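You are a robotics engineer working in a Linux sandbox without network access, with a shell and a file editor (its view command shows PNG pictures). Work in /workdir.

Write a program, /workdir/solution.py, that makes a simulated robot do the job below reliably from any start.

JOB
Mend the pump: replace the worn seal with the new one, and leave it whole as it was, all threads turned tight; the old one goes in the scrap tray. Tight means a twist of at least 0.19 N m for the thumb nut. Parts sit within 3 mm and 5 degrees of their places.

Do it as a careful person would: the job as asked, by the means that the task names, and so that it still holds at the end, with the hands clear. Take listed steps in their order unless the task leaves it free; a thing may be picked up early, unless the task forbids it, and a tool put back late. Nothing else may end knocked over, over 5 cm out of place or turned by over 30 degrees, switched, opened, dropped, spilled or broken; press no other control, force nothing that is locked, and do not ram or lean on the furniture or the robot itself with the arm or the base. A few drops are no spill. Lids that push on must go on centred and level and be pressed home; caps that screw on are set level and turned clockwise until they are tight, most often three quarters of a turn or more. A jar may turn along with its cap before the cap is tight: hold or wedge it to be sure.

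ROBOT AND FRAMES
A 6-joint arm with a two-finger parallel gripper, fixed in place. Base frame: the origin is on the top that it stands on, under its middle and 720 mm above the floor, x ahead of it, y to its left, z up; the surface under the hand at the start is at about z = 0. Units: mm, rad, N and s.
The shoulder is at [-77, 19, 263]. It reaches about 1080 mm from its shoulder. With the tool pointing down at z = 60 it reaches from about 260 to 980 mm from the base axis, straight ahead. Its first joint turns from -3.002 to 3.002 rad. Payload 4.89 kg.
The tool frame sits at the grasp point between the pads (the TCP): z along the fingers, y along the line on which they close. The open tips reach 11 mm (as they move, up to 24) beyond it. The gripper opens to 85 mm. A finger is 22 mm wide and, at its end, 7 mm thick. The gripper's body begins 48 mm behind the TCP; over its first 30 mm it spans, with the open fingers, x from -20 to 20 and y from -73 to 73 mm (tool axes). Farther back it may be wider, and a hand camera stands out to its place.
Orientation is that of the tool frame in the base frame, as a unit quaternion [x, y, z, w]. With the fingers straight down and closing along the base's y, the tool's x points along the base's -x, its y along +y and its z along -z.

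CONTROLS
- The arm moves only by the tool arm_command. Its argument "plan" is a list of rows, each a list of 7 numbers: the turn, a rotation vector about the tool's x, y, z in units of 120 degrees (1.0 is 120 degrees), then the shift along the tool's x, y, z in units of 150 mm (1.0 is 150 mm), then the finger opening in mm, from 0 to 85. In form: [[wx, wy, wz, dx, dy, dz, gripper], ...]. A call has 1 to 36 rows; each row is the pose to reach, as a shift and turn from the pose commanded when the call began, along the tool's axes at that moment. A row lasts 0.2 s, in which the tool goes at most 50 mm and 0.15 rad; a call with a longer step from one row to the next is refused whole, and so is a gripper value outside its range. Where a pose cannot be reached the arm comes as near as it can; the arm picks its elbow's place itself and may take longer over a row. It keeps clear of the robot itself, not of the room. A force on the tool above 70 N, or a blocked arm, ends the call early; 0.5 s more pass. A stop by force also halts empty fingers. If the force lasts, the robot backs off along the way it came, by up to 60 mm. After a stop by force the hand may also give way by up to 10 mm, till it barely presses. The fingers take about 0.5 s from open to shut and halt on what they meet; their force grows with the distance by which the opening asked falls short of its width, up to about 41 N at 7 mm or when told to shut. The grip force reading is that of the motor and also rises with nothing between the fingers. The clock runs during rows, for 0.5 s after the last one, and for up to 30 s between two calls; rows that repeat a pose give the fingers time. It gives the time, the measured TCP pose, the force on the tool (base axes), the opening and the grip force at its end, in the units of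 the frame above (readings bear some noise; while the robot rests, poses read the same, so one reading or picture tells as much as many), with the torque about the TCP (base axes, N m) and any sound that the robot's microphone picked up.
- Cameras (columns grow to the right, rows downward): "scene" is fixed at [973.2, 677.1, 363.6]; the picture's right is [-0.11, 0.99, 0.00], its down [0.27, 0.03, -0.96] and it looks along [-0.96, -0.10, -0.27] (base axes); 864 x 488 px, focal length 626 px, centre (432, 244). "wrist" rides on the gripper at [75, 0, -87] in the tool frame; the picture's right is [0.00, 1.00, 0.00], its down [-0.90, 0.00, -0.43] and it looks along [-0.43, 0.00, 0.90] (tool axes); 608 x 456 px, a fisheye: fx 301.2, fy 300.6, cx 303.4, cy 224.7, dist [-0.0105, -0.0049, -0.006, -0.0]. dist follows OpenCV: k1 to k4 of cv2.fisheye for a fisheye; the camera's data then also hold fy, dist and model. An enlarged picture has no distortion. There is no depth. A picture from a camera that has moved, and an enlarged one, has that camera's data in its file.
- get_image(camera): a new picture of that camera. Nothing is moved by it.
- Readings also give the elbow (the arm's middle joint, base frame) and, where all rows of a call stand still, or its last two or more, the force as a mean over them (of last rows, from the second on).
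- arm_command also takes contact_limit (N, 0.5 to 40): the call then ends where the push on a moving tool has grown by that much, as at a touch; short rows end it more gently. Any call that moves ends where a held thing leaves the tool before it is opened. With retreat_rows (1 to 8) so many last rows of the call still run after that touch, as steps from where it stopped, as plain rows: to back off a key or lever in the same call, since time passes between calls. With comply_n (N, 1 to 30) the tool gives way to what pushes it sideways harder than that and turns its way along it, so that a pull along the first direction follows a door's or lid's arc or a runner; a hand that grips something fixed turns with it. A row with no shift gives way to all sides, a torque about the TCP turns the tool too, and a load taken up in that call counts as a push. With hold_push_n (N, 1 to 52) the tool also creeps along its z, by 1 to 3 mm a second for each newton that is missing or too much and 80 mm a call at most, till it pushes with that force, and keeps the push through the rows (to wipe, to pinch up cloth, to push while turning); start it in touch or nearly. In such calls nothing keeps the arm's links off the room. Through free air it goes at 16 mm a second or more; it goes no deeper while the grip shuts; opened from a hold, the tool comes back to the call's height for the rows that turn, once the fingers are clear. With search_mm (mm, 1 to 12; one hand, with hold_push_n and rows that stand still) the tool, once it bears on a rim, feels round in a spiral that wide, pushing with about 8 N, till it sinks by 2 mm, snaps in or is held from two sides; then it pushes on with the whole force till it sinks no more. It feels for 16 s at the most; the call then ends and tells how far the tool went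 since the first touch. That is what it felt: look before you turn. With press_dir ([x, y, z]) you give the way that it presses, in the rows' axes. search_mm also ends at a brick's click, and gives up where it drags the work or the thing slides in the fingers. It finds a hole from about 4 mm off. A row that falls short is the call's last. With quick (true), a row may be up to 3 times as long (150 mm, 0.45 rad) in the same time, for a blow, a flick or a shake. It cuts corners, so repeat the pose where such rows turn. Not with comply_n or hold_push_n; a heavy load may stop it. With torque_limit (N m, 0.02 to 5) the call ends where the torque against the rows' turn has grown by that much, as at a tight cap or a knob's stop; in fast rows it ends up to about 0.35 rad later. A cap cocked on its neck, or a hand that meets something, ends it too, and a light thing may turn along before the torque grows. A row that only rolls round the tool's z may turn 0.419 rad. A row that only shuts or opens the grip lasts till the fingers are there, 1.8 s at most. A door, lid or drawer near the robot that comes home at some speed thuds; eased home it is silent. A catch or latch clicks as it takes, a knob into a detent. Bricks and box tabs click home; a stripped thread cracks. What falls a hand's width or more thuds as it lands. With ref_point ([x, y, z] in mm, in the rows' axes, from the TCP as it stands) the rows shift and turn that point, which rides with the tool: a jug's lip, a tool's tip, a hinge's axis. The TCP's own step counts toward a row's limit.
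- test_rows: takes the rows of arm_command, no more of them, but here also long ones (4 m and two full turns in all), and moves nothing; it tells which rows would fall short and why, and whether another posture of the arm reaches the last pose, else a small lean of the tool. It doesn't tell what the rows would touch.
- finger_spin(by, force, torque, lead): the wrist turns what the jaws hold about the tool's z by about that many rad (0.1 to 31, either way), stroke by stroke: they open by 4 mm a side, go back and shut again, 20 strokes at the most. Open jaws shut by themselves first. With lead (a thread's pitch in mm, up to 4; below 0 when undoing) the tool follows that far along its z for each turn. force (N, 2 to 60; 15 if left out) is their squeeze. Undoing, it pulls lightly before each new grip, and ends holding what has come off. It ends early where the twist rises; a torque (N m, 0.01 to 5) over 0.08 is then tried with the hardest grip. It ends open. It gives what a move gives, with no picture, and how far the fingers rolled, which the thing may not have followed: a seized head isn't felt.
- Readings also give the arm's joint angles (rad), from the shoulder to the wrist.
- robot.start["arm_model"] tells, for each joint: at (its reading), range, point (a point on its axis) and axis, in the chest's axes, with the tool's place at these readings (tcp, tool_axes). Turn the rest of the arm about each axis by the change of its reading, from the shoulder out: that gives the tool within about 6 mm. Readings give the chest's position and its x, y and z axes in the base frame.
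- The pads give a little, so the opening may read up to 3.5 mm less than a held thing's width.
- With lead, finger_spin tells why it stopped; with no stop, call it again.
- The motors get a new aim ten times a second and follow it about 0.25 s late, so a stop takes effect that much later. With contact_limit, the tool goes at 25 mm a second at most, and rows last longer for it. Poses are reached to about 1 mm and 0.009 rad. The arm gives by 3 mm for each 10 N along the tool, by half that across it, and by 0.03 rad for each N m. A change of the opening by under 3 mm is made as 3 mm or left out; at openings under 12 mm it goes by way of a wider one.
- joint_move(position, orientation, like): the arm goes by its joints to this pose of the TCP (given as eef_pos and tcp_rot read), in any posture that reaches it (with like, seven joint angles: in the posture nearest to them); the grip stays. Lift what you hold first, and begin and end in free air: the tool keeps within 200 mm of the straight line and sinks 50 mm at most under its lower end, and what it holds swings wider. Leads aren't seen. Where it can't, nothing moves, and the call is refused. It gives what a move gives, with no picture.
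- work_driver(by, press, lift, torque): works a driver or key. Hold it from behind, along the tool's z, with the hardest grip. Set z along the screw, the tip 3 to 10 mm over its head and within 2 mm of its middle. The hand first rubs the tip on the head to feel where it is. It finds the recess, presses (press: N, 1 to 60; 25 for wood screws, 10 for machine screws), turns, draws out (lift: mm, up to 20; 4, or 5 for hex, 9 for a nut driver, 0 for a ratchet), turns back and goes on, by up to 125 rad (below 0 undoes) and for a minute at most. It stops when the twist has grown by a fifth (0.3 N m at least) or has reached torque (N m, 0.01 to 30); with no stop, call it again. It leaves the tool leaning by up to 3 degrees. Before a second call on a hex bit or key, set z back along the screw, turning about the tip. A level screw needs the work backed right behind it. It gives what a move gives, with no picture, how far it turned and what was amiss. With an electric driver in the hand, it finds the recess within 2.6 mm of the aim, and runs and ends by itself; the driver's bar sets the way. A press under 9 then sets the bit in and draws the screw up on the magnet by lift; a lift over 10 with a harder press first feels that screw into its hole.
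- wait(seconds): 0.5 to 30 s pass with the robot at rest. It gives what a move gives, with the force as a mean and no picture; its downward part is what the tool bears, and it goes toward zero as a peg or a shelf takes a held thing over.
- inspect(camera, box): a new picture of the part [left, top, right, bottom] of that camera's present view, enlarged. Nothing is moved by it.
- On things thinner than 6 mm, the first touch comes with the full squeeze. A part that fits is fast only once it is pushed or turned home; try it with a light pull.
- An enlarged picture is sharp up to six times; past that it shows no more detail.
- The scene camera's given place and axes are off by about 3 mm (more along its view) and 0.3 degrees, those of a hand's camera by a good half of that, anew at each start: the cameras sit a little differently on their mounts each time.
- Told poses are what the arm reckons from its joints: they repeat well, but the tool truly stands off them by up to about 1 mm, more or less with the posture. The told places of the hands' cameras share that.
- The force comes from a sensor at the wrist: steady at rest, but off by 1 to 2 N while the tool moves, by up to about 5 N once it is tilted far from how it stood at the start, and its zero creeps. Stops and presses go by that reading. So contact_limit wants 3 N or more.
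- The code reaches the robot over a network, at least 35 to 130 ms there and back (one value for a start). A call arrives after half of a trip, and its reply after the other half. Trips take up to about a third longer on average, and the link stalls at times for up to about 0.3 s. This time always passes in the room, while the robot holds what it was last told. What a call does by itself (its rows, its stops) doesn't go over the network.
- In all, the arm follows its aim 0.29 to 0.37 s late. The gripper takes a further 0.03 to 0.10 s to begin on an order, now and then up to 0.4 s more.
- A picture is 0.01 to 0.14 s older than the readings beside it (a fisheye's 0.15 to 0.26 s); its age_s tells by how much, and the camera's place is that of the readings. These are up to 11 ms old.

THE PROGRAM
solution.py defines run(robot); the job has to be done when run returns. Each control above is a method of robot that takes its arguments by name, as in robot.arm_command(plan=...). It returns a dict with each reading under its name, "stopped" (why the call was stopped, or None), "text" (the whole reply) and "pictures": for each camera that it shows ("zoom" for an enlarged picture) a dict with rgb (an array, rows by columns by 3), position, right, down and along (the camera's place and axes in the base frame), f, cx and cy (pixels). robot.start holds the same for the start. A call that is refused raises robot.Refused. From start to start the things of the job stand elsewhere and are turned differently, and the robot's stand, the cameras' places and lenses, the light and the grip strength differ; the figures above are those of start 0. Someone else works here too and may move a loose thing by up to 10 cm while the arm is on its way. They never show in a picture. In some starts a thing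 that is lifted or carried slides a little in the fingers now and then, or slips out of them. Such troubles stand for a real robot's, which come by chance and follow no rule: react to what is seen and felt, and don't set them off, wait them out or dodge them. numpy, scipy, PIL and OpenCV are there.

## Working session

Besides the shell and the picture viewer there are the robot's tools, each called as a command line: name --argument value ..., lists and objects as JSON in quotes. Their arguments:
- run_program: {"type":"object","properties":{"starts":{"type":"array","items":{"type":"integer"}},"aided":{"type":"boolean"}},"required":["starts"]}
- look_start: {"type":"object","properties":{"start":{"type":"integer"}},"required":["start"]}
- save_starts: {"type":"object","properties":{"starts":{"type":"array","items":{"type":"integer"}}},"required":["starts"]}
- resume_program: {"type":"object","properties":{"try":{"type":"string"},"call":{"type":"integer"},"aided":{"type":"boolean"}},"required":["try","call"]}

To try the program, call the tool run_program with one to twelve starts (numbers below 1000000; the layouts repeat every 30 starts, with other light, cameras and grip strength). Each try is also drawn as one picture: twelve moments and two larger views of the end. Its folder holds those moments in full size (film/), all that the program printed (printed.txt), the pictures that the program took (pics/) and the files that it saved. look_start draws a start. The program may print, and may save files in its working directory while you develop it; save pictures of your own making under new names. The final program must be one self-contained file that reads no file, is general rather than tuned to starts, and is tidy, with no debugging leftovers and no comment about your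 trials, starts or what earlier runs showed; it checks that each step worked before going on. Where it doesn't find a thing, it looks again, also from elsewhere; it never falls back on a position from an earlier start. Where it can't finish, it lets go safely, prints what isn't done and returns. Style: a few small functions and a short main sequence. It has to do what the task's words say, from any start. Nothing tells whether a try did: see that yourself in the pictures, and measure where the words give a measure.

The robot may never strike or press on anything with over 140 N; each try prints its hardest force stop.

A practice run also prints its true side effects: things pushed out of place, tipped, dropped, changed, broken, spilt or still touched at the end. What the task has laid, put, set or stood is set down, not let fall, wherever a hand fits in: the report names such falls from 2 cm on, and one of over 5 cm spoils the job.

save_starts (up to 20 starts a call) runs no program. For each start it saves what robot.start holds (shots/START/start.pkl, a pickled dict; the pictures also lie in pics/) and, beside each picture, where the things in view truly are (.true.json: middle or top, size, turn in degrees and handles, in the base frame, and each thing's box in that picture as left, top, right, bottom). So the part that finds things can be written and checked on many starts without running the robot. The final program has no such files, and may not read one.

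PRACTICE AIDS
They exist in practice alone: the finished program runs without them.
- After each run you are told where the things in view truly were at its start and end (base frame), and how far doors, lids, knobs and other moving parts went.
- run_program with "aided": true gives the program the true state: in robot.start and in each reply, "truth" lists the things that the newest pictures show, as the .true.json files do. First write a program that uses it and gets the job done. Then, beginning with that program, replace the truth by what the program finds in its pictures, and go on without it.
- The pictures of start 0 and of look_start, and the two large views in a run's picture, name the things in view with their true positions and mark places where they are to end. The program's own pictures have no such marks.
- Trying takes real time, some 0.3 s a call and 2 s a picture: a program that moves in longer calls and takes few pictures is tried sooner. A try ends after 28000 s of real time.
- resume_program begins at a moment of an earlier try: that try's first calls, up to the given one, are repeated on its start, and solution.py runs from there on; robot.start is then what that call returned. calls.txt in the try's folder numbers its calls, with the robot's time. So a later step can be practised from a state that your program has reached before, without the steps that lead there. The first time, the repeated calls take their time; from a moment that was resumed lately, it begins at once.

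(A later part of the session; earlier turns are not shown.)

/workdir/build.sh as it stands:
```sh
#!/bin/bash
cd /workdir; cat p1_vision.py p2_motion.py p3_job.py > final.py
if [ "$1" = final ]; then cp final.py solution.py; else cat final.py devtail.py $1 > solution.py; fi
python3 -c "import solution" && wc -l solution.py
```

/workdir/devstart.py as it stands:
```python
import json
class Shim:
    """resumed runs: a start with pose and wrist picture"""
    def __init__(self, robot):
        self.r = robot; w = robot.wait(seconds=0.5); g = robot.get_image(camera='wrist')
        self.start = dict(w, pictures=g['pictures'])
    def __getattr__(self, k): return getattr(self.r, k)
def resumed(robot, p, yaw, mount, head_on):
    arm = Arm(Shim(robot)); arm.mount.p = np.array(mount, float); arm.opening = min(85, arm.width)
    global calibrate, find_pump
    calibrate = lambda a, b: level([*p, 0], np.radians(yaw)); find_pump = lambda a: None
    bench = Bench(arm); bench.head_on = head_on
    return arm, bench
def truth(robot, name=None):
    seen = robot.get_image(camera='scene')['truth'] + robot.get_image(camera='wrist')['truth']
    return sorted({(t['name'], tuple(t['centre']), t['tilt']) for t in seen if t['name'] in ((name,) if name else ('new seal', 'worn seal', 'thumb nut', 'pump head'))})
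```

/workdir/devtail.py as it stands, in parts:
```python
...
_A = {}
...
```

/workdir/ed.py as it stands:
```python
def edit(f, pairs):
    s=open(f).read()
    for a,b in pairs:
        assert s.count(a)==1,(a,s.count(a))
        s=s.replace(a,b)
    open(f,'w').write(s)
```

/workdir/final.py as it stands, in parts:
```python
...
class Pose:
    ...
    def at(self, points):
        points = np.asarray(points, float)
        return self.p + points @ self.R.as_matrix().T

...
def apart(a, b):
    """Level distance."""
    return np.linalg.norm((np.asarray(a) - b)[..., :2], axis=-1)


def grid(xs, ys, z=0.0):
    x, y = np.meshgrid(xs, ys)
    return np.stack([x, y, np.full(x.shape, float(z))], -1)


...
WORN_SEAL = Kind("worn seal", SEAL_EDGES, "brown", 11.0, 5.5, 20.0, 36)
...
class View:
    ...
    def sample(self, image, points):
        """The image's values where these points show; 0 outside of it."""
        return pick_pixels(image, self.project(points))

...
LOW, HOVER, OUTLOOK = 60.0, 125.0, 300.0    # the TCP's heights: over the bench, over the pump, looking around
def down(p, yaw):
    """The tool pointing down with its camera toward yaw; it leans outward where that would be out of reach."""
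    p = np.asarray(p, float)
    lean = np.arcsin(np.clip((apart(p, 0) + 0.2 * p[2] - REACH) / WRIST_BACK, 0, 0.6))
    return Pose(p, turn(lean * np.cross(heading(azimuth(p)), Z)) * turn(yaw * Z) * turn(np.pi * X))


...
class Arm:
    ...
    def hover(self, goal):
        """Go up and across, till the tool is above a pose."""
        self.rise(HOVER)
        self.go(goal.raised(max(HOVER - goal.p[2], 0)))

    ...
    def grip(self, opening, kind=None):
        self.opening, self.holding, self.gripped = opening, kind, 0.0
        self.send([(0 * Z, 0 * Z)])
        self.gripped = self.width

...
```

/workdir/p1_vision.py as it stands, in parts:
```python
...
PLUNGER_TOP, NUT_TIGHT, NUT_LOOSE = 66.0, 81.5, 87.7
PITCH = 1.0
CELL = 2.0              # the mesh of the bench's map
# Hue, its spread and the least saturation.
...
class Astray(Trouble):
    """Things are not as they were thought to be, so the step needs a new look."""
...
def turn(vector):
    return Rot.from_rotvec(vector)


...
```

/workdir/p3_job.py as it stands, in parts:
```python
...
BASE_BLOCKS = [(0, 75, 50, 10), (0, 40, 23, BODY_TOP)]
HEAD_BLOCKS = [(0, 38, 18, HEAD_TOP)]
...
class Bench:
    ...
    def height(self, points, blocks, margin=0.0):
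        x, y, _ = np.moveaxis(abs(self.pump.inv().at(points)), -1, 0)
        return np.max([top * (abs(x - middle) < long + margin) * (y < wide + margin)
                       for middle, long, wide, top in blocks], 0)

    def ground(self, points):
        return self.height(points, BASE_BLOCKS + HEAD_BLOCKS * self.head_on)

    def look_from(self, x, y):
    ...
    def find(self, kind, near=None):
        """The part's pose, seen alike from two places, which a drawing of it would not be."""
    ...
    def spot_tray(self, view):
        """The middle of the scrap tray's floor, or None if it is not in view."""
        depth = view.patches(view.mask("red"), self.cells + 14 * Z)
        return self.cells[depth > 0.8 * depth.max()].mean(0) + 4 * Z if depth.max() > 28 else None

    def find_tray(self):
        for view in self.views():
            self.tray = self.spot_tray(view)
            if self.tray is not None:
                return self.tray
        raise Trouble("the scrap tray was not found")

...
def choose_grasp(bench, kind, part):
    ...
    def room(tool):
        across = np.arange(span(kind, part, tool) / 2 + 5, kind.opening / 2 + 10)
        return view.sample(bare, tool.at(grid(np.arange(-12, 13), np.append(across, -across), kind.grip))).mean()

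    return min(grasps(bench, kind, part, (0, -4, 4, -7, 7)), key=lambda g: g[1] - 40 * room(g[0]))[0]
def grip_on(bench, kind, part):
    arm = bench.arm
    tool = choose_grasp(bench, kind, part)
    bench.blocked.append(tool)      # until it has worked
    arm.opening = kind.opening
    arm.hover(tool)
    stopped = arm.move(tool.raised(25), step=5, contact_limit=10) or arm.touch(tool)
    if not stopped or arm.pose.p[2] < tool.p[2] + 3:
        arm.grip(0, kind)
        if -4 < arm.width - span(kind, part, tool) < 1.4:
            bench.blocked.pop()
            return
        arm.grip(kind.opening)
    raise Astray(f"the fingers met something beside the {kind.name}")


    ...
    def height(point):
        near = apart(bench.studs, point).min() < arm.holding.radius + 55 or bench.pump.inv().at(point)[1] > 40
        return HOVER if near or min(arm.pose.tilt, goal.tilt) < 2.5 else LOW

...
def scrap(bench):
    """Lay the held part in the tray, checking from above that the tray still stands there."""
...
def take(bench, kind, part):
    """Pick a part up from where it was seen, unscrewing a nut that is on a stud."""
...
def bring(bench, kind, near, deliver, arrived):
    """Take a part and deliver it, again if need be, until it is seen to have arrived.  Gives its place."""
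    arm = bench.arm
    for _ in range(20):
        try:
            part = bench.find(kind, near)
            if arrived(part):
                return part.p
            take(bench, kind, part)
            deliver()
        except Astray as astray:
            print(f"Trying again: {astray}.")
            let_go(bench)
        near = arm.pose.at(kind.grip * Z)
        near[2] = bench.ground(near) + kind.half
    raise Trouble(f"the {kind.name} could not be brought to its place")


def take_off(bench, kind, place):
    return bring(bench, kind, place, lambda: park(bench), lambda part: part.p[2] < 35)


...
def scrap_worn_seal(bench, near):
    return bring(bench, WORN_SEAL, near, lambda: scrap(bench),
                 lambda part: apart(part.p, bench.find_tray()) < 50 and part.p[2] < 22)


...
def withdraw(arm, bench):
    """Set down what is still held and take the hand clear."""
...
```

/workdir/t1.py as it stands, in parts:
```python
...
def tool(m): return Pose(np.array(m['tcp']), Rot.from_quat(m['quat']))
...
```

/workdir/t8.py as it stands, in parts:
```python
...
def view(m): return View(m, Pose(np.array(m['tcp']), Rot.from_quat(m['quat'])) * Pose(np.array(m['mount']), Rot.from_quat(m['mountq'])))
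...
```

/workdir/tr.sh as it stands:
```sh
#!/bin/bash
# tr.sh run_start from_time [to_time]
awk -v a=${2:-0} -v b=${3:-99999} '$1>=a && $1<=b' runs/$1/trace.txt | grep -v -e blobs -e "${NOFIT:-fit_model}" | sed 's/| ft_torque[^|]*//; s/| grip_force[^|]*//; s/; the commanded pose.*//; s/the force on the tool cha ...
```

View /tmp/m.png

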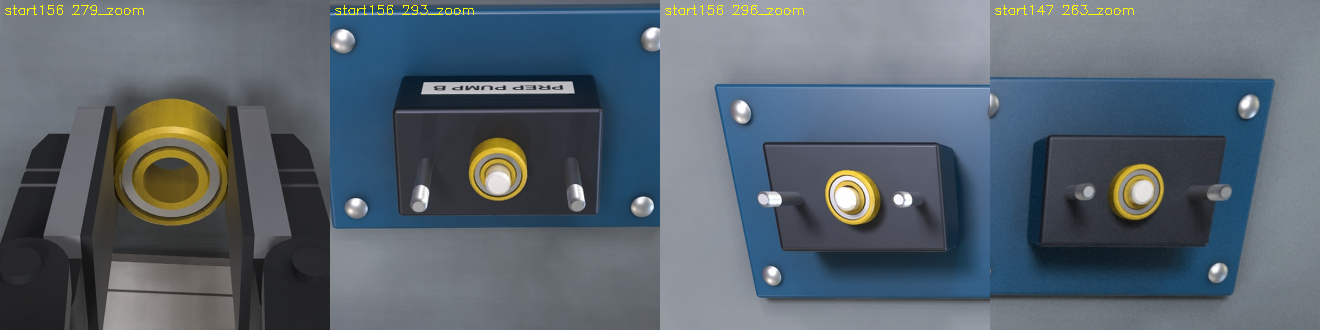

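```bash
cd /workdir && ./tr.sh 044_start166 0 30 | head -4; ./tr.sh 044_start166 290 350 | cut -c1-150; awk '$2>300 && $2<335' runs/044_start166/calls.txt
```

```text
4.1 c2 find_pump  -> <[268.2 650.3   0. ] y45.1 t0.0> 
19.0 c9 two views <[269.1 650.9  -0. ] y44.9 t0.0> 0.84
19.0 c9 calibrate -> <[269.1 650.9  -0. ] y44.9 t0.0> mount [ 75.2   0.1 -90.1]
26.7 c13 find  thumb nut [249.3 631.1  81.5] -> <[249.2 630.5  79.6] y0.1 t0.8> 
290.9 c140 find  pump head [360.4 559.6  12. ] -> <[359.8 559.1  13.3] y45.0 t0.8> 
290.9 c140 bring  pump head [269.1 650.9  62. ]   -> [359.8 559.1  13.3] 
300.5 c144 find  worn seal [269.1 650.9  55.5] -> <[268.7 649.7  55.3] y0.3 t0.3> 
303.3 c145 spot_tray   -> [437.8 793.1   4. ] 
303.3 c145 choose_grasp  worn seal <[268.7 649.7  55.5] y0.3 t0.3> -> <[268.7 649.7  75.5] y-0.1 t180.0> 
312.5 c149 grip_on  worn seal <[268.7 649.7  55.5] y0.3 t0.3> -> None 
316.6 c151 look_in_hand -> None lean -0.0 w 21.2
320.6 c152 spot_tray   -> [439.4 792.5   4. ] 
328.5 c156    ! eef_pos: [439.8, 791.8, 29.4] | ft_force: [-0.5, 0.1, 0.4] | w: 21.2 | stopped in row 16: touch
331.0 c158 set_down  [439.4 792.5   4. ] -> None 
340.1 c163 find  worn seal [439.4 791.8   5.5] -> <[438.9 791.4   8.2] y0.3 t0.5> 
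343.4 c164 spot_tray   -> [436.8 793.    4. ] 
343.4 c164 bring  worn seal [269.1 650.9  55.5]   -> [438.9 791.4   8.2] 
173 300.5 s wait
174 300.5 s inspect
175 303.3 s arm_command
176 303.4 s get_image
177 303.5 s get_image
178 305.7 s arm_command
179 307.8 s arm_command
180 311.3 s arm_command
181 312.5 s arm_command
182 315.6 s arm_command
183 316.6 s wait
184 316.7 s inspect
185 320.6 s arm_command
186 320.7 s get_image
187 322.6 s arm_command
188 323.6 s arm_command
189 324.7 s arm_command
190 328.5 s arm_command
191 329.5 s arm_command
192 331.0 s arm_command
193 333.4 s arm_command
194 333.5 s get_image
```

```bash
cd /workdir && cat > d12.py <<'E'
def run(robot):
    arm, bench = resumed(robot, (269.1, 650.9), 44.9, (75.2, 0.1, -90.1), False)
    arm.grip(36); robot.wait(seconds=2)
    if AGAIN:
        done = []
        def deliver(): scrap(bench); done.append(1)
        bring(bench, WORN_SEAL, np.array([439., 792, 5.5]), deliver, lambda part: apart(part.p, bench.find_tray()) < 50 and part.p[2] < 22 and done)
    withdraw(arm, bench)
E
echo "AGAIN=False" > setup2.py; ./build.sh "devstart.py setup2.py d12.py"
```

```text
1130 solution.py
```

resume_program --try "044_start166" --call 186

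```text
start 166: the program ran to its end; ended at 327 s after 5 calls; force stops 0; side effects: pp worn was dropped, not set down; picture: runs/045_start166/film.png
truly, at the start (base frame, mm): new seal middle [203.0, 537.0, 6.0], turned -4.0 degrees; pump head middle [269.0, 651.0, 62.0], turned 45.0 degrees; thumb nut middle [249.0, 631.0, 82.0], turned 45.0 degrees; thumb nut middle [289.0, 670.0, 82.0], turned 45.0 degrees; scrap top [438.0, 792.0, 4.0], turned 42.0 degrees; seal rest middle [156.0, 481.0, 7.0], turned 49.0 degrees; leaflet middle [129.0, 816.0, 133.0], turned 45.0 degrees; bleed screw middle [-73.0, 366.0, 23.0], turned 45.0 degrees; vacuum gauge middle [-16.0, 309.0, 27.0], turned 45.0 degrees; red cartridge middle [-137.0, 342.0, 46.0], turned 45.0 degrees; yellow cartridge middle [-105.0, 310.0, 46.0], turned 45.0 degrees; green cartridge middle [-72.0, 277.0, 46.0], turned 45.0 degrees; blue cartridge middle [-40.0, 245.0, 46.0], turned 45.0 degrees
truly, at the end (base frame, mm): new seal middle [203.0, 537.0, 6.0], turned -4.0 degrees; pump head middle [360.0, 559.0, 12.0], turned 45.0 degrees; thumb nut middle [261.0, 460.0, 8.0], turned 39.0 degrees; thumb nut middle [460.0, 658.0, 8.0], turned 44.0 degrees; worn seal middle [437.0, 792.0, 10.0], turned -1.0 degrees; scrap top [438.0, 792.0, 4.0], turned 42.0 degrees; scrap tray middle [438.0, 792.0, 11.0], turned 42.0 degrees; leaflet middle [129.0, 816.0, 133.0], turned 45.0 degrees
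```

```bash
cd /workdir && echo "AGAIN=True" > setup2.py; ./build.sh "devstart.py setup2.py d12.py"
```

```text
1130 solution.py
```

resume_program --try "044_start166" --call 186

```text
start 166: the program ran to its end; ended at 379 s after 42 calls; force stops 0; side effects: none; picture: runs/046_start166/film.png
truly, at the start (base frame, mm): new seal middle [203.0, 537.0, 6.0], turned -4.0 degrees; pump head middle [269.0, 651.0, 62.0], turned 45.0 degrees; thumb nut middle [249.0, 631.0, 82.0], turned 45.0 degrees; thumb nut middle [289.0, 670.0, 82.0], turned 45.0 degrees; scrap top [438.0, 792.0, 4.0], turned 42.0 degrees; seal rest middle [156.0, 481.0, 7.0], turned 49.0 degrees; leaflet middle [129.0, 816.0, 133.0], turned 45.0 degrees; bleed screw middle [-73.0, 366.0, 23.0], turned 45.0 degrees; vacuum gauge middle [-16.0, 309.0, 27.0], turned 45.0 degrees; red cartridge middle [-137.0, 342.0, 46.0], turned 45.0 degrees; yellow cartridge middle [-105.0, 310.0, 46.0], turned 45.0 degrees; green cartridge middle [-72.0, 277.0, 46.0], turned 45.0 degrees; blue cartridge middle [-40.0, 245.0, 46.0], turned 45.0 degrees
truly, at the end (base frame, mm): new seal middle [203.0, 537.0, 6.0], turned -4.0 degrees; pump head middle [360.0, 559.0, 12.0], turned 45.0 degrees; thumb nut middle [261.0, 460.0, 8.0], turned 39.0 degrees; thumb nut middle [460.0, 658.0, 8.0], turned 44.0 degrees; worn seal middle [433.0, 786.0, 10.0], turned 0.0 degrees; scrap top [433.0, 787.0, 4.0], turned 42.0 degrees; leaflet middle [129.0, 816.0, 133.0], turned 45.0 degrees; seal rest middle [156.0, 481.0, 7.0], turned 49.0 degrees; scrap tray middle [433.0, 787.0, 11.0], turned 42.0 degrees
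```

```bash
cd /workdir && ./tr.sh 046_start166 0 999 | cut -c1-200; cat runs/046_start166/printed.txt; tail -45 runs/046_start166/calls.txt | tr '\n' ';'
```

```text
334.7 c6 find  worn seal [439.  792.    5.5] -> <[437.8 792.5   7.2] y-1.5 t1.0> 
337.9 c7 spot_tray   -> [437.  793.4   4. ] 
337.9 c7 choose_grasp  worn seal <[437.8 792.5   7.2] y-1.5 t1.0> -> <[437.8 792.5  27.2] y-45.1 t180.0> 
349.0 c11 grip_on  worn seal <[437.8 792.5   7.2] y-1.5 t1.0> -> None 
351.9 c13 look_in_hand -> None lean -0.5 w 21.2
355.5 c15 spot_tray   -> [433.4 786.4   4. ] 
363.4 c19    ! eef_pos: [433.8, 786.2, 29.1] | ft_force: [-0.7, 0.9, -0.3] | w: 21.2 | stopped in row 16: touch
366.0 c21 set_down  [433.4 786.4   4. ] -> None 
374.9 c26 find  worn seal [434.  786.1   5.5] -> <[433.5 786.3   7.1] y-2.0 t0.8> 
378.1 c27 spot_tray   -> [431.8 788.4   4. ] 
378.1 c27 bring  worn seal [439.  792.    5.5]   -> [433.5 786.3   7.1] 
184 316.7 s inspect;185 320.6 s arm_command;186 320.7 s get_image;187 321.8 s wait;188 321.8 s get_image;189 322.9 s arm_command;190 325.4 s wait;191 327.9 s arm_command;192 328.0 s get_image;193 330.4 s arm_command;194 331.4 s wait;195 331.5 s inspect;196 333.6 s arm_command;197 334.7 s wait;198 334.7 s inspect;199 337.9 s arm_command;200 337.9 s get_image;201 338.1 s get_image;202 340.6 s arm_command;203 344.5 s arm_command;204 348.0 s arm_command;205 349.0 s arm_command;206 350.9 s arm_command;207 351.9 s wait;208 352.0 s inspect;209 354.5 s arm_command;210 355.5 s arm_command;211 355.6 s get_image;212 357.4 s arm_command;213 358.5 s arm_command;214 359.6 s arm_command;215 363.4 s arm_command;216 364.5 s arm_command;217 366.0 s arm_command;218 368.4 s arm_command;219 368.5 s get_image;220 370.8 s arm_command;221 371.9 s wait;222 371.9 s inspect;223 373.9 s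 arm_command;224 374.9 s wait;225 375.0 s inspect;226 378.1 s arm_command;227 378.2 s get_image;228 379.3 s arm_command;
```

View /workdir/runs/046_start166/film.png

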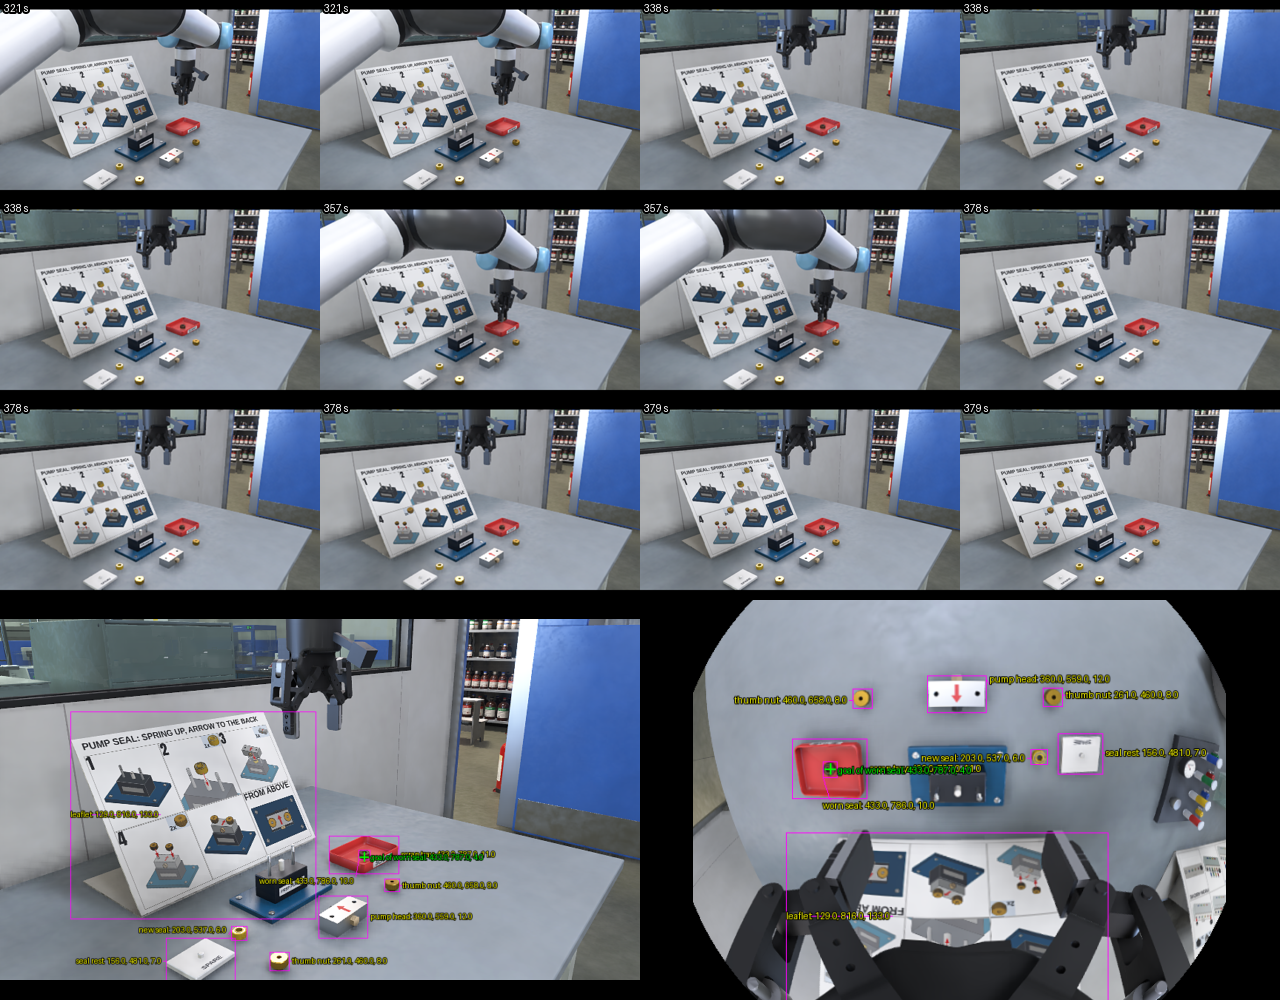

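```bash
cd /workdir && python3 - <<'E'
from ed import edit
edit('p1_vision.py',[("PITCH = 1.0\n","PITCH, TRAY_FLOOR = 1.0, 4.0\n")])
edit('p3_job.py',[
('''        return self.height(points, BASE_BLOCKS + HEAD_BLOCKS * self.head_on)
''','''        in_tray = self.tray is not None and apart(points, self.tray) < 55
        return np.maximum(self.height(points, BASE_BLOCKS + HEAD_BLOCKS * self.head_on), TRAY_FLOOR * in_tray)
'''),
(".mean(0) + 4 * Z if depth.max()",".mean(0) + TRAY_FLOOR * Z if depth.max()"),
('''    arm = bench.arm
    for _ in range(20):
        try:
            part = bench.find(kind, near)
            if arrived(part):
                return part.p
            take(bench, kind, part)
            deliver()
''','''    arm, delivered = bench.arm, False
    for _ in range(20):
        try:
            part = bench.find(kind, near)
            if arrived(part) and delivered:     # a part that fell into place is set down anew
                return part.p
            delivered = False
            take(bench, kind, part)
            deliver()
            delivered = True
'''),
("lambda part: part.p[2] < 35)","lambda part: part.p[2] < 35 and part.tilt < 0.3)"),
])
E
cat > d13.py <<'E'
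def run(robot):
    arm, bench = resumed(robot, (269.1, 650.9), 44.9, (75.2, 0.1, -90.1), False)
    rng = np.random.default_rng(1); bench.find = bench.find
    arm.grip(36); robot.wait(seconds=2); near = np.array([439., 792, 5.5]); real = scrap
    try:
        for k in range(7):
            todo = [1] if k else []
            def fake(b):
                if not todo: return real(b)
                todo.pop(); goal = bench.tray + turn(bench.pump.yaw * Z).apply([rng.uniform(-45, 45), rng.uniform(-32, 32), HOVER - 4])
                arm.hover(down(goal, bench.front)); arm.grip(36); robot.wait(seconds=1)
                print(_A['clock'], 'DROP', [(n, c, t) for n, c, t in truth(robot, 'worn seal') + truth(robot, 'scrap tray')]); raise Astray('dropped')
            globals()['scrap'] = fake
            near = scrap_worn_seal(bench, near)
    except Trouble as e: print('TROUBLE', e)
    withdraw(arm, bench)
E
./build.sh "devstart.py d13.py"; awk 'length>120 {print FILENAME": "FNR": "$0}' p?_*.py
```

```text
1140 solution.py
```

resume_program --try "044_start166" --call 186 --aided true

```text
start 166: the program ran to its end; ended at 945 s after 420 calls; force stops 0; side effects: pp worn was dropped, not set down; picture: runs/047_start166/film.png
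truly, at the start (base frame, mm): new seal middle [203.0, 537.0, 6.0], turned -4.0 degrees; pump head middle [269.0, 651.0, 62.0], turned 45.0 degrees; thumb nut middle [249.0, 631.0, 82.0], turned 45.0 degrees; thumb nut middle [289.0, 670.0, 82.0], turned 45.0 degrees; scrap top [438.0, 792.0, 4.0], turned 42.0 degrees; seal rest middle [156.0, 481.0, 7.0], turned 49.0 degrees; leaflet middle [129.0, 816.0, 133.0], turned 45.0 degrees; bleed screw middle [-73.0, 366.0, 23.0], turned 45.0 degrees; vacuum gauge middle [-16.0, 309.0, 27.0], turned 45.0 degrees; red cartridge middle [-137.0, 342.0, 46.0], turned 45.0 degrees; yellow cartridge middle [-105.0, 310.0, 46.0], turned 45.0 degrees; green cartridge middle [-72.0, 277.0, 46.0], turned 45.0 degrees; blue cartridge middle [-40.0, 245.0, 46.0], turned 45.0 degrees
truly, at the end (base frame, mm): new seal middle [203.0, 537.0, 6.0], turned -4.0 degrees; pump head middle [360.0, 559.0, 12.0], turned 45.0 degrees; thumb nut middle [261.0, 460.0, 8.0], turned 39.0 degrees; thumb nut middle [460.0, 658.0, 8.0], turned 44.0 degrees; worn seal middle [396.0, 793.0, 10.0], turned -1.0 degrees; scrap top [443.0, 794.0, 4.0], turned 44.0 degrees; scrap tray middle [443.0, 794.0, 11.0], turned 44.0 degrees; leaflet middle [129.0, 816.0, 133.0], turned 45.0 degrees
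407.1 DROP [('worn seal', (419.0, 809.0, 10.0), 0), ('scrap tray', (438.0, 792.0, 11.0), 0)]
Trying again: dropped.
491.6 DROP [('worn seal', (393.0, 791.0, 10.0), 0), ('scrap tray', (438.0, 792.0, 11.0), 0)]
Trying again: dropped.
Trying again: the fingers met something beside the worn seal.
Trying again: the fingers met something beside the worn seal.
Trying again: the fingers met something beside the worn seal.
Trying again: the fingers met something beside the worn seal.
Trying again: the fingers met something beside the worn seal.
Trying again: the fingers met something beside the worn seal.
Trying again: the fingers met something beside the worn seal.
Trying again: the fingers met something beside the worn seal.
Trying again: the fingers met something beside the worn seal.
Trying again: the fingers met something beside the worn seal.
Trying again: the fingers met something beside the worn seal.
Trying again: the fingers met something beside the worn seal.
Trying again: the fingers met something beside the worn seal.
Trying again: the fingers met something beside the worn seal.
Trying again: the fingers met something beside the worn seal.
Trying again: the fingers met something beside the worn seal.
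Trying again: the fingers met something beside the worn seal.
Trying again: the fingers met something beside the worn seal.
Trying again: the fingers met something beside the worn seal.
TROUBLE the worn seal could not be brought to its place
```

```bash
cd /workdir && python3 - <<'E'
from ed import edit
edit('p3_job.py',[
('''    """Take a part and deliver it, again if need be, until it is seen to have arrived.  Gives its place."""
    arm, delivered = bench.arm, False
''','''    """Take a part and deliver it, again if need be, until it is seen to have arrived.  Gives its place.

    A part that has fallen into place is set down anew, unless the fingers cannot get at it there."""
    arm, delivered, bench.blocked = bench.arm, False, []
'''),
("if arrived(part) and delivered:     # a part that fell into place is set down anew","if arrived(part) and (delivered or len(bench.blocked) > 3):")])
E
sed -i 's/default_rng(1)/default_rng(2)/; s/uniform(-45, 45), rng.uniform(-32, 32)/uniform(-45, 10), rng.uniform(-15, 25)/' d13.py; ./build.sh "devstart.py d13.py"; ./tr.sh 047_start166 491 600 | cut -c1-170
```

```text
1142 solution.py
502.3 c88 find  worn seal [393.5 791.2   9.5] -> <[393.5 791.1   7.7] y-0.2 t0.8> 
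505.6 c89 spot_tray   -> [436.4 794.3   4. ] 
505.6 c89 choose_grasp  worn seal <[393.5 791.1   9.7] y-0.2 t0.8> -> <[393.5 791.1  29.7] y-45.1 t180.0> 
514.1 c92    ! eef_pos: [393.1, 791.2, 45.5] | ft_force: [-0.4, -0.1, 0.5] | w: 36.3 | stopped in row 9: touch
514.1 c92 grip_on RAISED the fingers met something beside the worn seal
524.3 c98 find  worn seal [393.  791.2   9.5] -> <[393.4 791.3   8.3] y0.6 t0.6> 
527.5 c99 spot_tray   -> [437.5 793.9   4. ] 
527.5 c99 choose_grasp  worn seal <[393.4 791.3   9.6] y0.6 t0.6> -> <[393.4 791.3  29.6] y14.9 t180.0> 
536.1 c102    ! eef_pos: [393.4, 792.3, 45.6] | ft_force: [-1.3, -0.4, 0.2] | w: 36.3 | stopped in row 8: touch
536.1 c102 grip_on RAISED the fingers met something beside the worn seal
546.4 c108 find  worn seal [393.4 792.3   9.5] -> <[393.7 791.6   7.3] y2.4 t0.9> 
549.6 c109 spot_tray   -> [438.8 795.4   4. ] 
549.6 c109 choose_grasp  worn seal <[393.7 791.6   9.7] y2.4 t0.9> -> <[393.7 791.6  29.7] y-120.1 t180.0> 
558.5 c112    ! eef_pos: [393.9, 791.1, 45.7] | ft_force: [-1.1, 0.3, 0.5] | w: 36.8 | stopped in row 8: touch
558.5 c112 grip_on RAISED the fingers met something beside the worn seal
569.2 c118 find  worn seal [394.  791.2   9.5] -> <[393.3 791.8   8.6] y0.0 t0.6> 
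572.5 c119 spot_tray   -> [438. 795.   4.] 
572.5 c119 choose_grasp  worn seal <[393.3 791.8   9.6] y0.0 t0.6> -> <[393.3 791.8  29.6] y-15.1 t180.0> 
581.0 c122    ! eef_pos: [393.7, 792.1, 45.5] | ft_force: [-0.3, 0.6, 0.2] | w: 36.3 | stopped in row 8: touch
581.0 c122 grip_on RAISED the fingers met something beside the worn seal
591.9 c128 find  worn seal [393.7 792.1   9.5] -> <[393.9 792.    7.9] y0.3 t0.8> 
596.0 c129 spot_tray   -> [437.7 796.    4. ] 
596.0 c129 choose_grasp  worn seal <[393.9 792.    9.6] y0.3 t0.8> -> <[393.9 792.   29.6] y-75.1 t180.0> 
```

resume_program --try "044_start166" --call 186 --aided true

```text
start 166: the program ran to its end; ended at 1033 s after 512 calls; force stops 0; side effects: pp worn was dropped, not set down; picture: runs/048_start166/film.png
truly, at the start (base frame, mm): new seal middle [203.0, 537.0, 6.0], turned -4.0 degrees; pump head middle [269.0, 651.0, 62.0], turned 45.0 degrees; thumb nut middle [249.0, 631.0, 82.0], turned 45.0 degrees; thumb nut middle [289.0, 670.0, 82.0], turned 45.0 degrees; scrap top [438.0, 792.0, 4.0], turned 42.0 degrees; seal rest middle [156.0, 481.0, 7.0], turned 49.0 degrees; leaflet middle [129.0, 816.0, 133.0], turned 45.0 degrees; bleed screw middle [-73.0, 366.0, 23.0], turned 45.0 degrees; vacuum gauge middle [-16.0, 309.0, 27.0], turned 45.0 degrees; red cartridge middle [-137.0, 342.0, 46.0], turned 45.0 degrees; yellow cartridge middle [-105.0, 310.0, 46.0], turned 45.0 degrees; green cartridge middle [-72.0, 277.0, 46.0], turned 45.0 degrees; blue cartridge middle [-40.0, 245.0, 46.0], turned 45.0 degrees
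truly, at the end (base frame, mm): new seal middle [203.0, 537.0, 6.0], turned -4.0 degrees; pump head middle [360.0, 559.0, 12.0], turned 45.0 degrees; thumb nut middle [261.0, 460.0, 8.0], turned 39.0 degrees; thumb nut middle [460.0, 658.0, 8.0], turned 44.0 degrees; worn seal middle [422.0, 757.0, 10.0], turned -62.0 degrees; scrap top [438.0, 791.0, 4.0], turned 42.0 degrees; leaflet middle [129.0, 816.0, 133.0], turned 45.0 degrees; seal rest middle [156.0, 481.0, 7.0], turned 49.0 degrees; scrap tray middle [438.0, 791.0, 11.0], turned 42.0 degrees
408.6 DROP [('worn seal', (418.0, 770.0, 10.0), 0), ('scrap tray', (438.0, 792.0, 11.0), 0)]
Trying again: dropped.
Trying again: the fingers met something beside the worn seal.
Trying again: the fingers met something beside the worn seal.
Trying again: the fingers met something beside the worn seal.
561.4 DROP [('worn seal', (442.0, 784.0, 10.0), 0), ('scrap tray', (437.0, 790.0, 11.0), 0)]
Trying again: dropped.
645.5 DROP [('worn seal', (416.0, 791.0, 10.0), 0), ('scrap tray', (437.0, 790.0, 11.0), 0)]
Trying again: dropped.
729.7 DROP [('worn seal', (421.0, 757.0, 10.0), 0), ('scrap tray', (437.0, 790.0, 11.0), 0)]
Trying again: dropped.
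Trying again: the fingers met something beside the worn seal.
Trying again: the fingers met something beside the worn seal.
Trying again: the fingers met something beside the worn seal.
Trying again: the fingers met something beside the worn seal.
Trying again: the fingers met something beside the worn seal.
Trying again: the fingers met something beside the worn seal.
Trying again: the fingers met something beside the worn seal.
Trying again: the fingers met something beside the worn seal.
Trying again: the fingers met something beside the worn seal.
Trying again: the fingers met something beside the worn seal.
Trying again: the fingers met something beside the worn seal.
Trying again: the fingers met something beside the worn seal.
```

```bash
cd /workdir && ./tr.sh 048_start166 405 500 | cut -c1-170 | grep -v spot_tray; python3 - <<'E'
import glob
c=[l.split() for l in open('runs/048_start166/calls.txt') if 'get_image' in l or 'inspect' in l]
p=sorted(glob.glob('runs/048_start166/pics/*.png'),key=lambda f:int(f.split('/')[-1].split('_')[0]))
for a,b in list(zip(c[-len(p):],p)):
    if 415<float(a[1])<450: print(a,b)
E
```

```text
419.3 c47 find  worn seal [417.6 770.1   9.5] -> <[417.7 769.8   7.5] y1.0 t0.8> 
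422.7 c48 choose_grasp  worn seal <[417.7 769.8   9.6] y1.0 t0.8> -> <[417.7 769.8  29.6] y-45.1 t180.0> 
431.6 c51    ! eef_pos: [417.8, 769.5, 39.8] | ft_force: [-0.6, 0.0, 0.9] | w: 36.8 | stopped in row 11: touch
431.6 c51 grip_on RAISED the fingers met something beside the worn seal
441.9 c57 find  worn seal [417.8 769.6   9.5] -> <[417.7 769.9   8.2] y-0.8 t0.9> 
445.2 c58 choose_grasp  worn seal <[417.7 769.9   9.7] y-0.8 t0.9> -> <[417.7 769.9  29.7] y-75.1 t180.0> 
454.0 c61    ! eef_pos: [417.6, 770.4, 44.9] | ft_force: [0.2, -1.0, 1.0] | w: 36.8 | stopped in row 8: touch
454.0 c61 grip_on RAISED the fingers met something beside the worn seal
464.2 c67 find  worn seal [417.6 770.4   9.5] -> <[417.6 769.1   8.1] y-1.0 t0.6> 
467.5 c68 choose_grasp  worn seal <[417.6 769.1   9.6] y-1.0 t0.6> -> <[417.6 769.1  29.6] y-15.1 t180.0> 
476.8 c71    ! eef_pos: [417.5, 768.7, 39.7] | ft_force: [-0.2, 0.7, 0.4] | w: 36.3 | stopped in row 11: touch
476.8 c71 grip_on RAISED the fingers met something beside the worn seal
487.1 c77 find  worn seal [417.5 768.7   9.5] -> <[416.5 768.7   8.8] y1.1 t0.5> 
490.4 c78 choose_grasp  worn seal <[416.5 768.7   9.6] y1.1 t0.5> -> <[416.5 768.7  29.6] y14.9 t180.0> 
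['258', '416.0', 's', 'inspect'] runs/048_start166/pics/298_zoom.png
['261', '419.4', 's', 'inspect'] runs/048_start166/pics/301_zoom.png
['263', '422.7', 's', 'get_image'] runs/048_start166/pics/303_wrist.png
['264', '422.9', 's', 'get_image'] runs/048_start166/pics/304_wrist.png
['270', '435.4', 's', 'get_image'] runs/048_start166/pics/311_wrist.png
['273', '438.7', 's', 'inspect'] runs/048_start166/pics/314_zoom.png
['276', '441.9', 's', 'inspect'] runs/048_start166/pics/317_zoom.png
['278', '445.3', 's', 'get_image'] runs/048_start166/pics/319_wrist.png
['279', '445.4', 's', 'get_image'] runs/048_start166/pics/320_wrist.png
```

```bash
cd /workdir && python3 - <<'E'
from ed import edit
edit('p3_job.py',[
('''        return view.sample(bare, tool.at(grid(np.arange(-12, 13), np.append(across, -across), kind.grip))).mean()
''','''        under = tool.at(grid(np.arange(-12, 13), np.append(across, -across), kind.grip))
        if bench.ground(part.p) == TRAY_FLOOR:      # keep off the tray's walls
            return -max(apart(under, bench.tray).max() - 42, 0) / 10
        return view.sample(bare, under).mean()
''')])
E
./build.sh "devstart.py d13.py"
```

```text
1145 solution.py
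```

resume_program --try "044_start166" --call 186 --aided true

```text
start 166: the program ran to its end; ended at 894 s after 420 calls; force stops 0; side effects: none; picture: runs/049_start166/film.png
truly, at the start (base frame, mm): new seal middle [203.0, 537.0, 6.0], turned -4.0 degrees; pump head middle [269.0, 651.0, 62.0], turned 45.0 degrees; thumb nut middle [249.0, 631.0, 82.0], turned 45.0 degrees; thumb nut middle [289.0, 670.0, 82.0], turned 45.0 degrees; scrap top [438.0, 792.0, 4.0], turned 42.0 degrees; seal rest middle [156.0, 481.0, 7.0], turned 49.0 degrees; leaflet middle [129.0, 816.0, 133.0], turned 45.0 degrees; bleed screw middle [-73.0, 366.0, 23.0], turned 45.0 degrees; vacuum gauge middle [-16.0, 309.0, 27.0], turned 45.0 degrees; red cartridge middle [-137.0, 342.0, 46.0], turned 45.0 degrees; yellow cartridge middle [-105.0, 310.0, 46.0], turned 45.0 degrees; green cartridge middle [-72.0, 277.0, 46.0], turned 45.0 degrees; blue cartridge middle [-40.0, 245.0, 46.0], turned 45.0 degrees
truly, at the end (base frame, mm): new seal middle [203.0, 537.0, 6.0], turned -4.0 degrees; pump head middle [360.0, 559.0, 12.0], turned 45.0 degrees; thumb nut middle [261.0, 460.0, 8.0], turned 39.0 degrees; thumb nut middle [460.0, 658.0, 8.0], turned 44.0 degrees; worn seal middle [439.0, 792.0, 10.0], turned 117.0 degrees; scrap top [437.0, 793.0, 4.0], turned 42.0 degrees; leaflet middle [129.0, 816.0, 133.0], turned 45.0 degrees; seal rest middle [156.0, 481.0, 7.0], turned 49.0 degrees; scrap tray middle [437.0, 793.0, 11.0], turned 42.0 degrees
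407.9 DROP [('worn seal', (418.0, 768.0, 10.0), 0), ('scrap tray', (438.0, 792.0, 11.0), 0)]
Trying again: dropped.
495.6 DROP [('worn seal', (444.0, 783.0, 10.0), 0), ('scrap tray', (438.0, 792.0, 11.0), 0)]
Trying again: dropped.
579.7 DROP [('worn seal', (417.0, 796.0, 10.0), 0), ('scrap tray', (438.0, 792.0, 11.0), 0)]
Trying again: dropped.
664.8 DROP [('worn seal', (421.0, 760.0, 10.0), 0), ('scrap tray', (438.0, 792.0, 11.0), 0)]
Trying again: dropped.
750.5 DROP [('worn seal', (408.0, 781.0, 10.0), 0), ('scrap tray', (439.0, 792.0, 11.0), 0)]
Trying again: dropped.
838.1 DROP [('worn seal', (432.0, 778.0, 10.0), 0), ('scrap tray', (437.0, 793.0, 11.0), 0)]
Trying again: dropped.
```

```bash
cd /workdir && ./build.sh
```

```text
1113 solution.py
```

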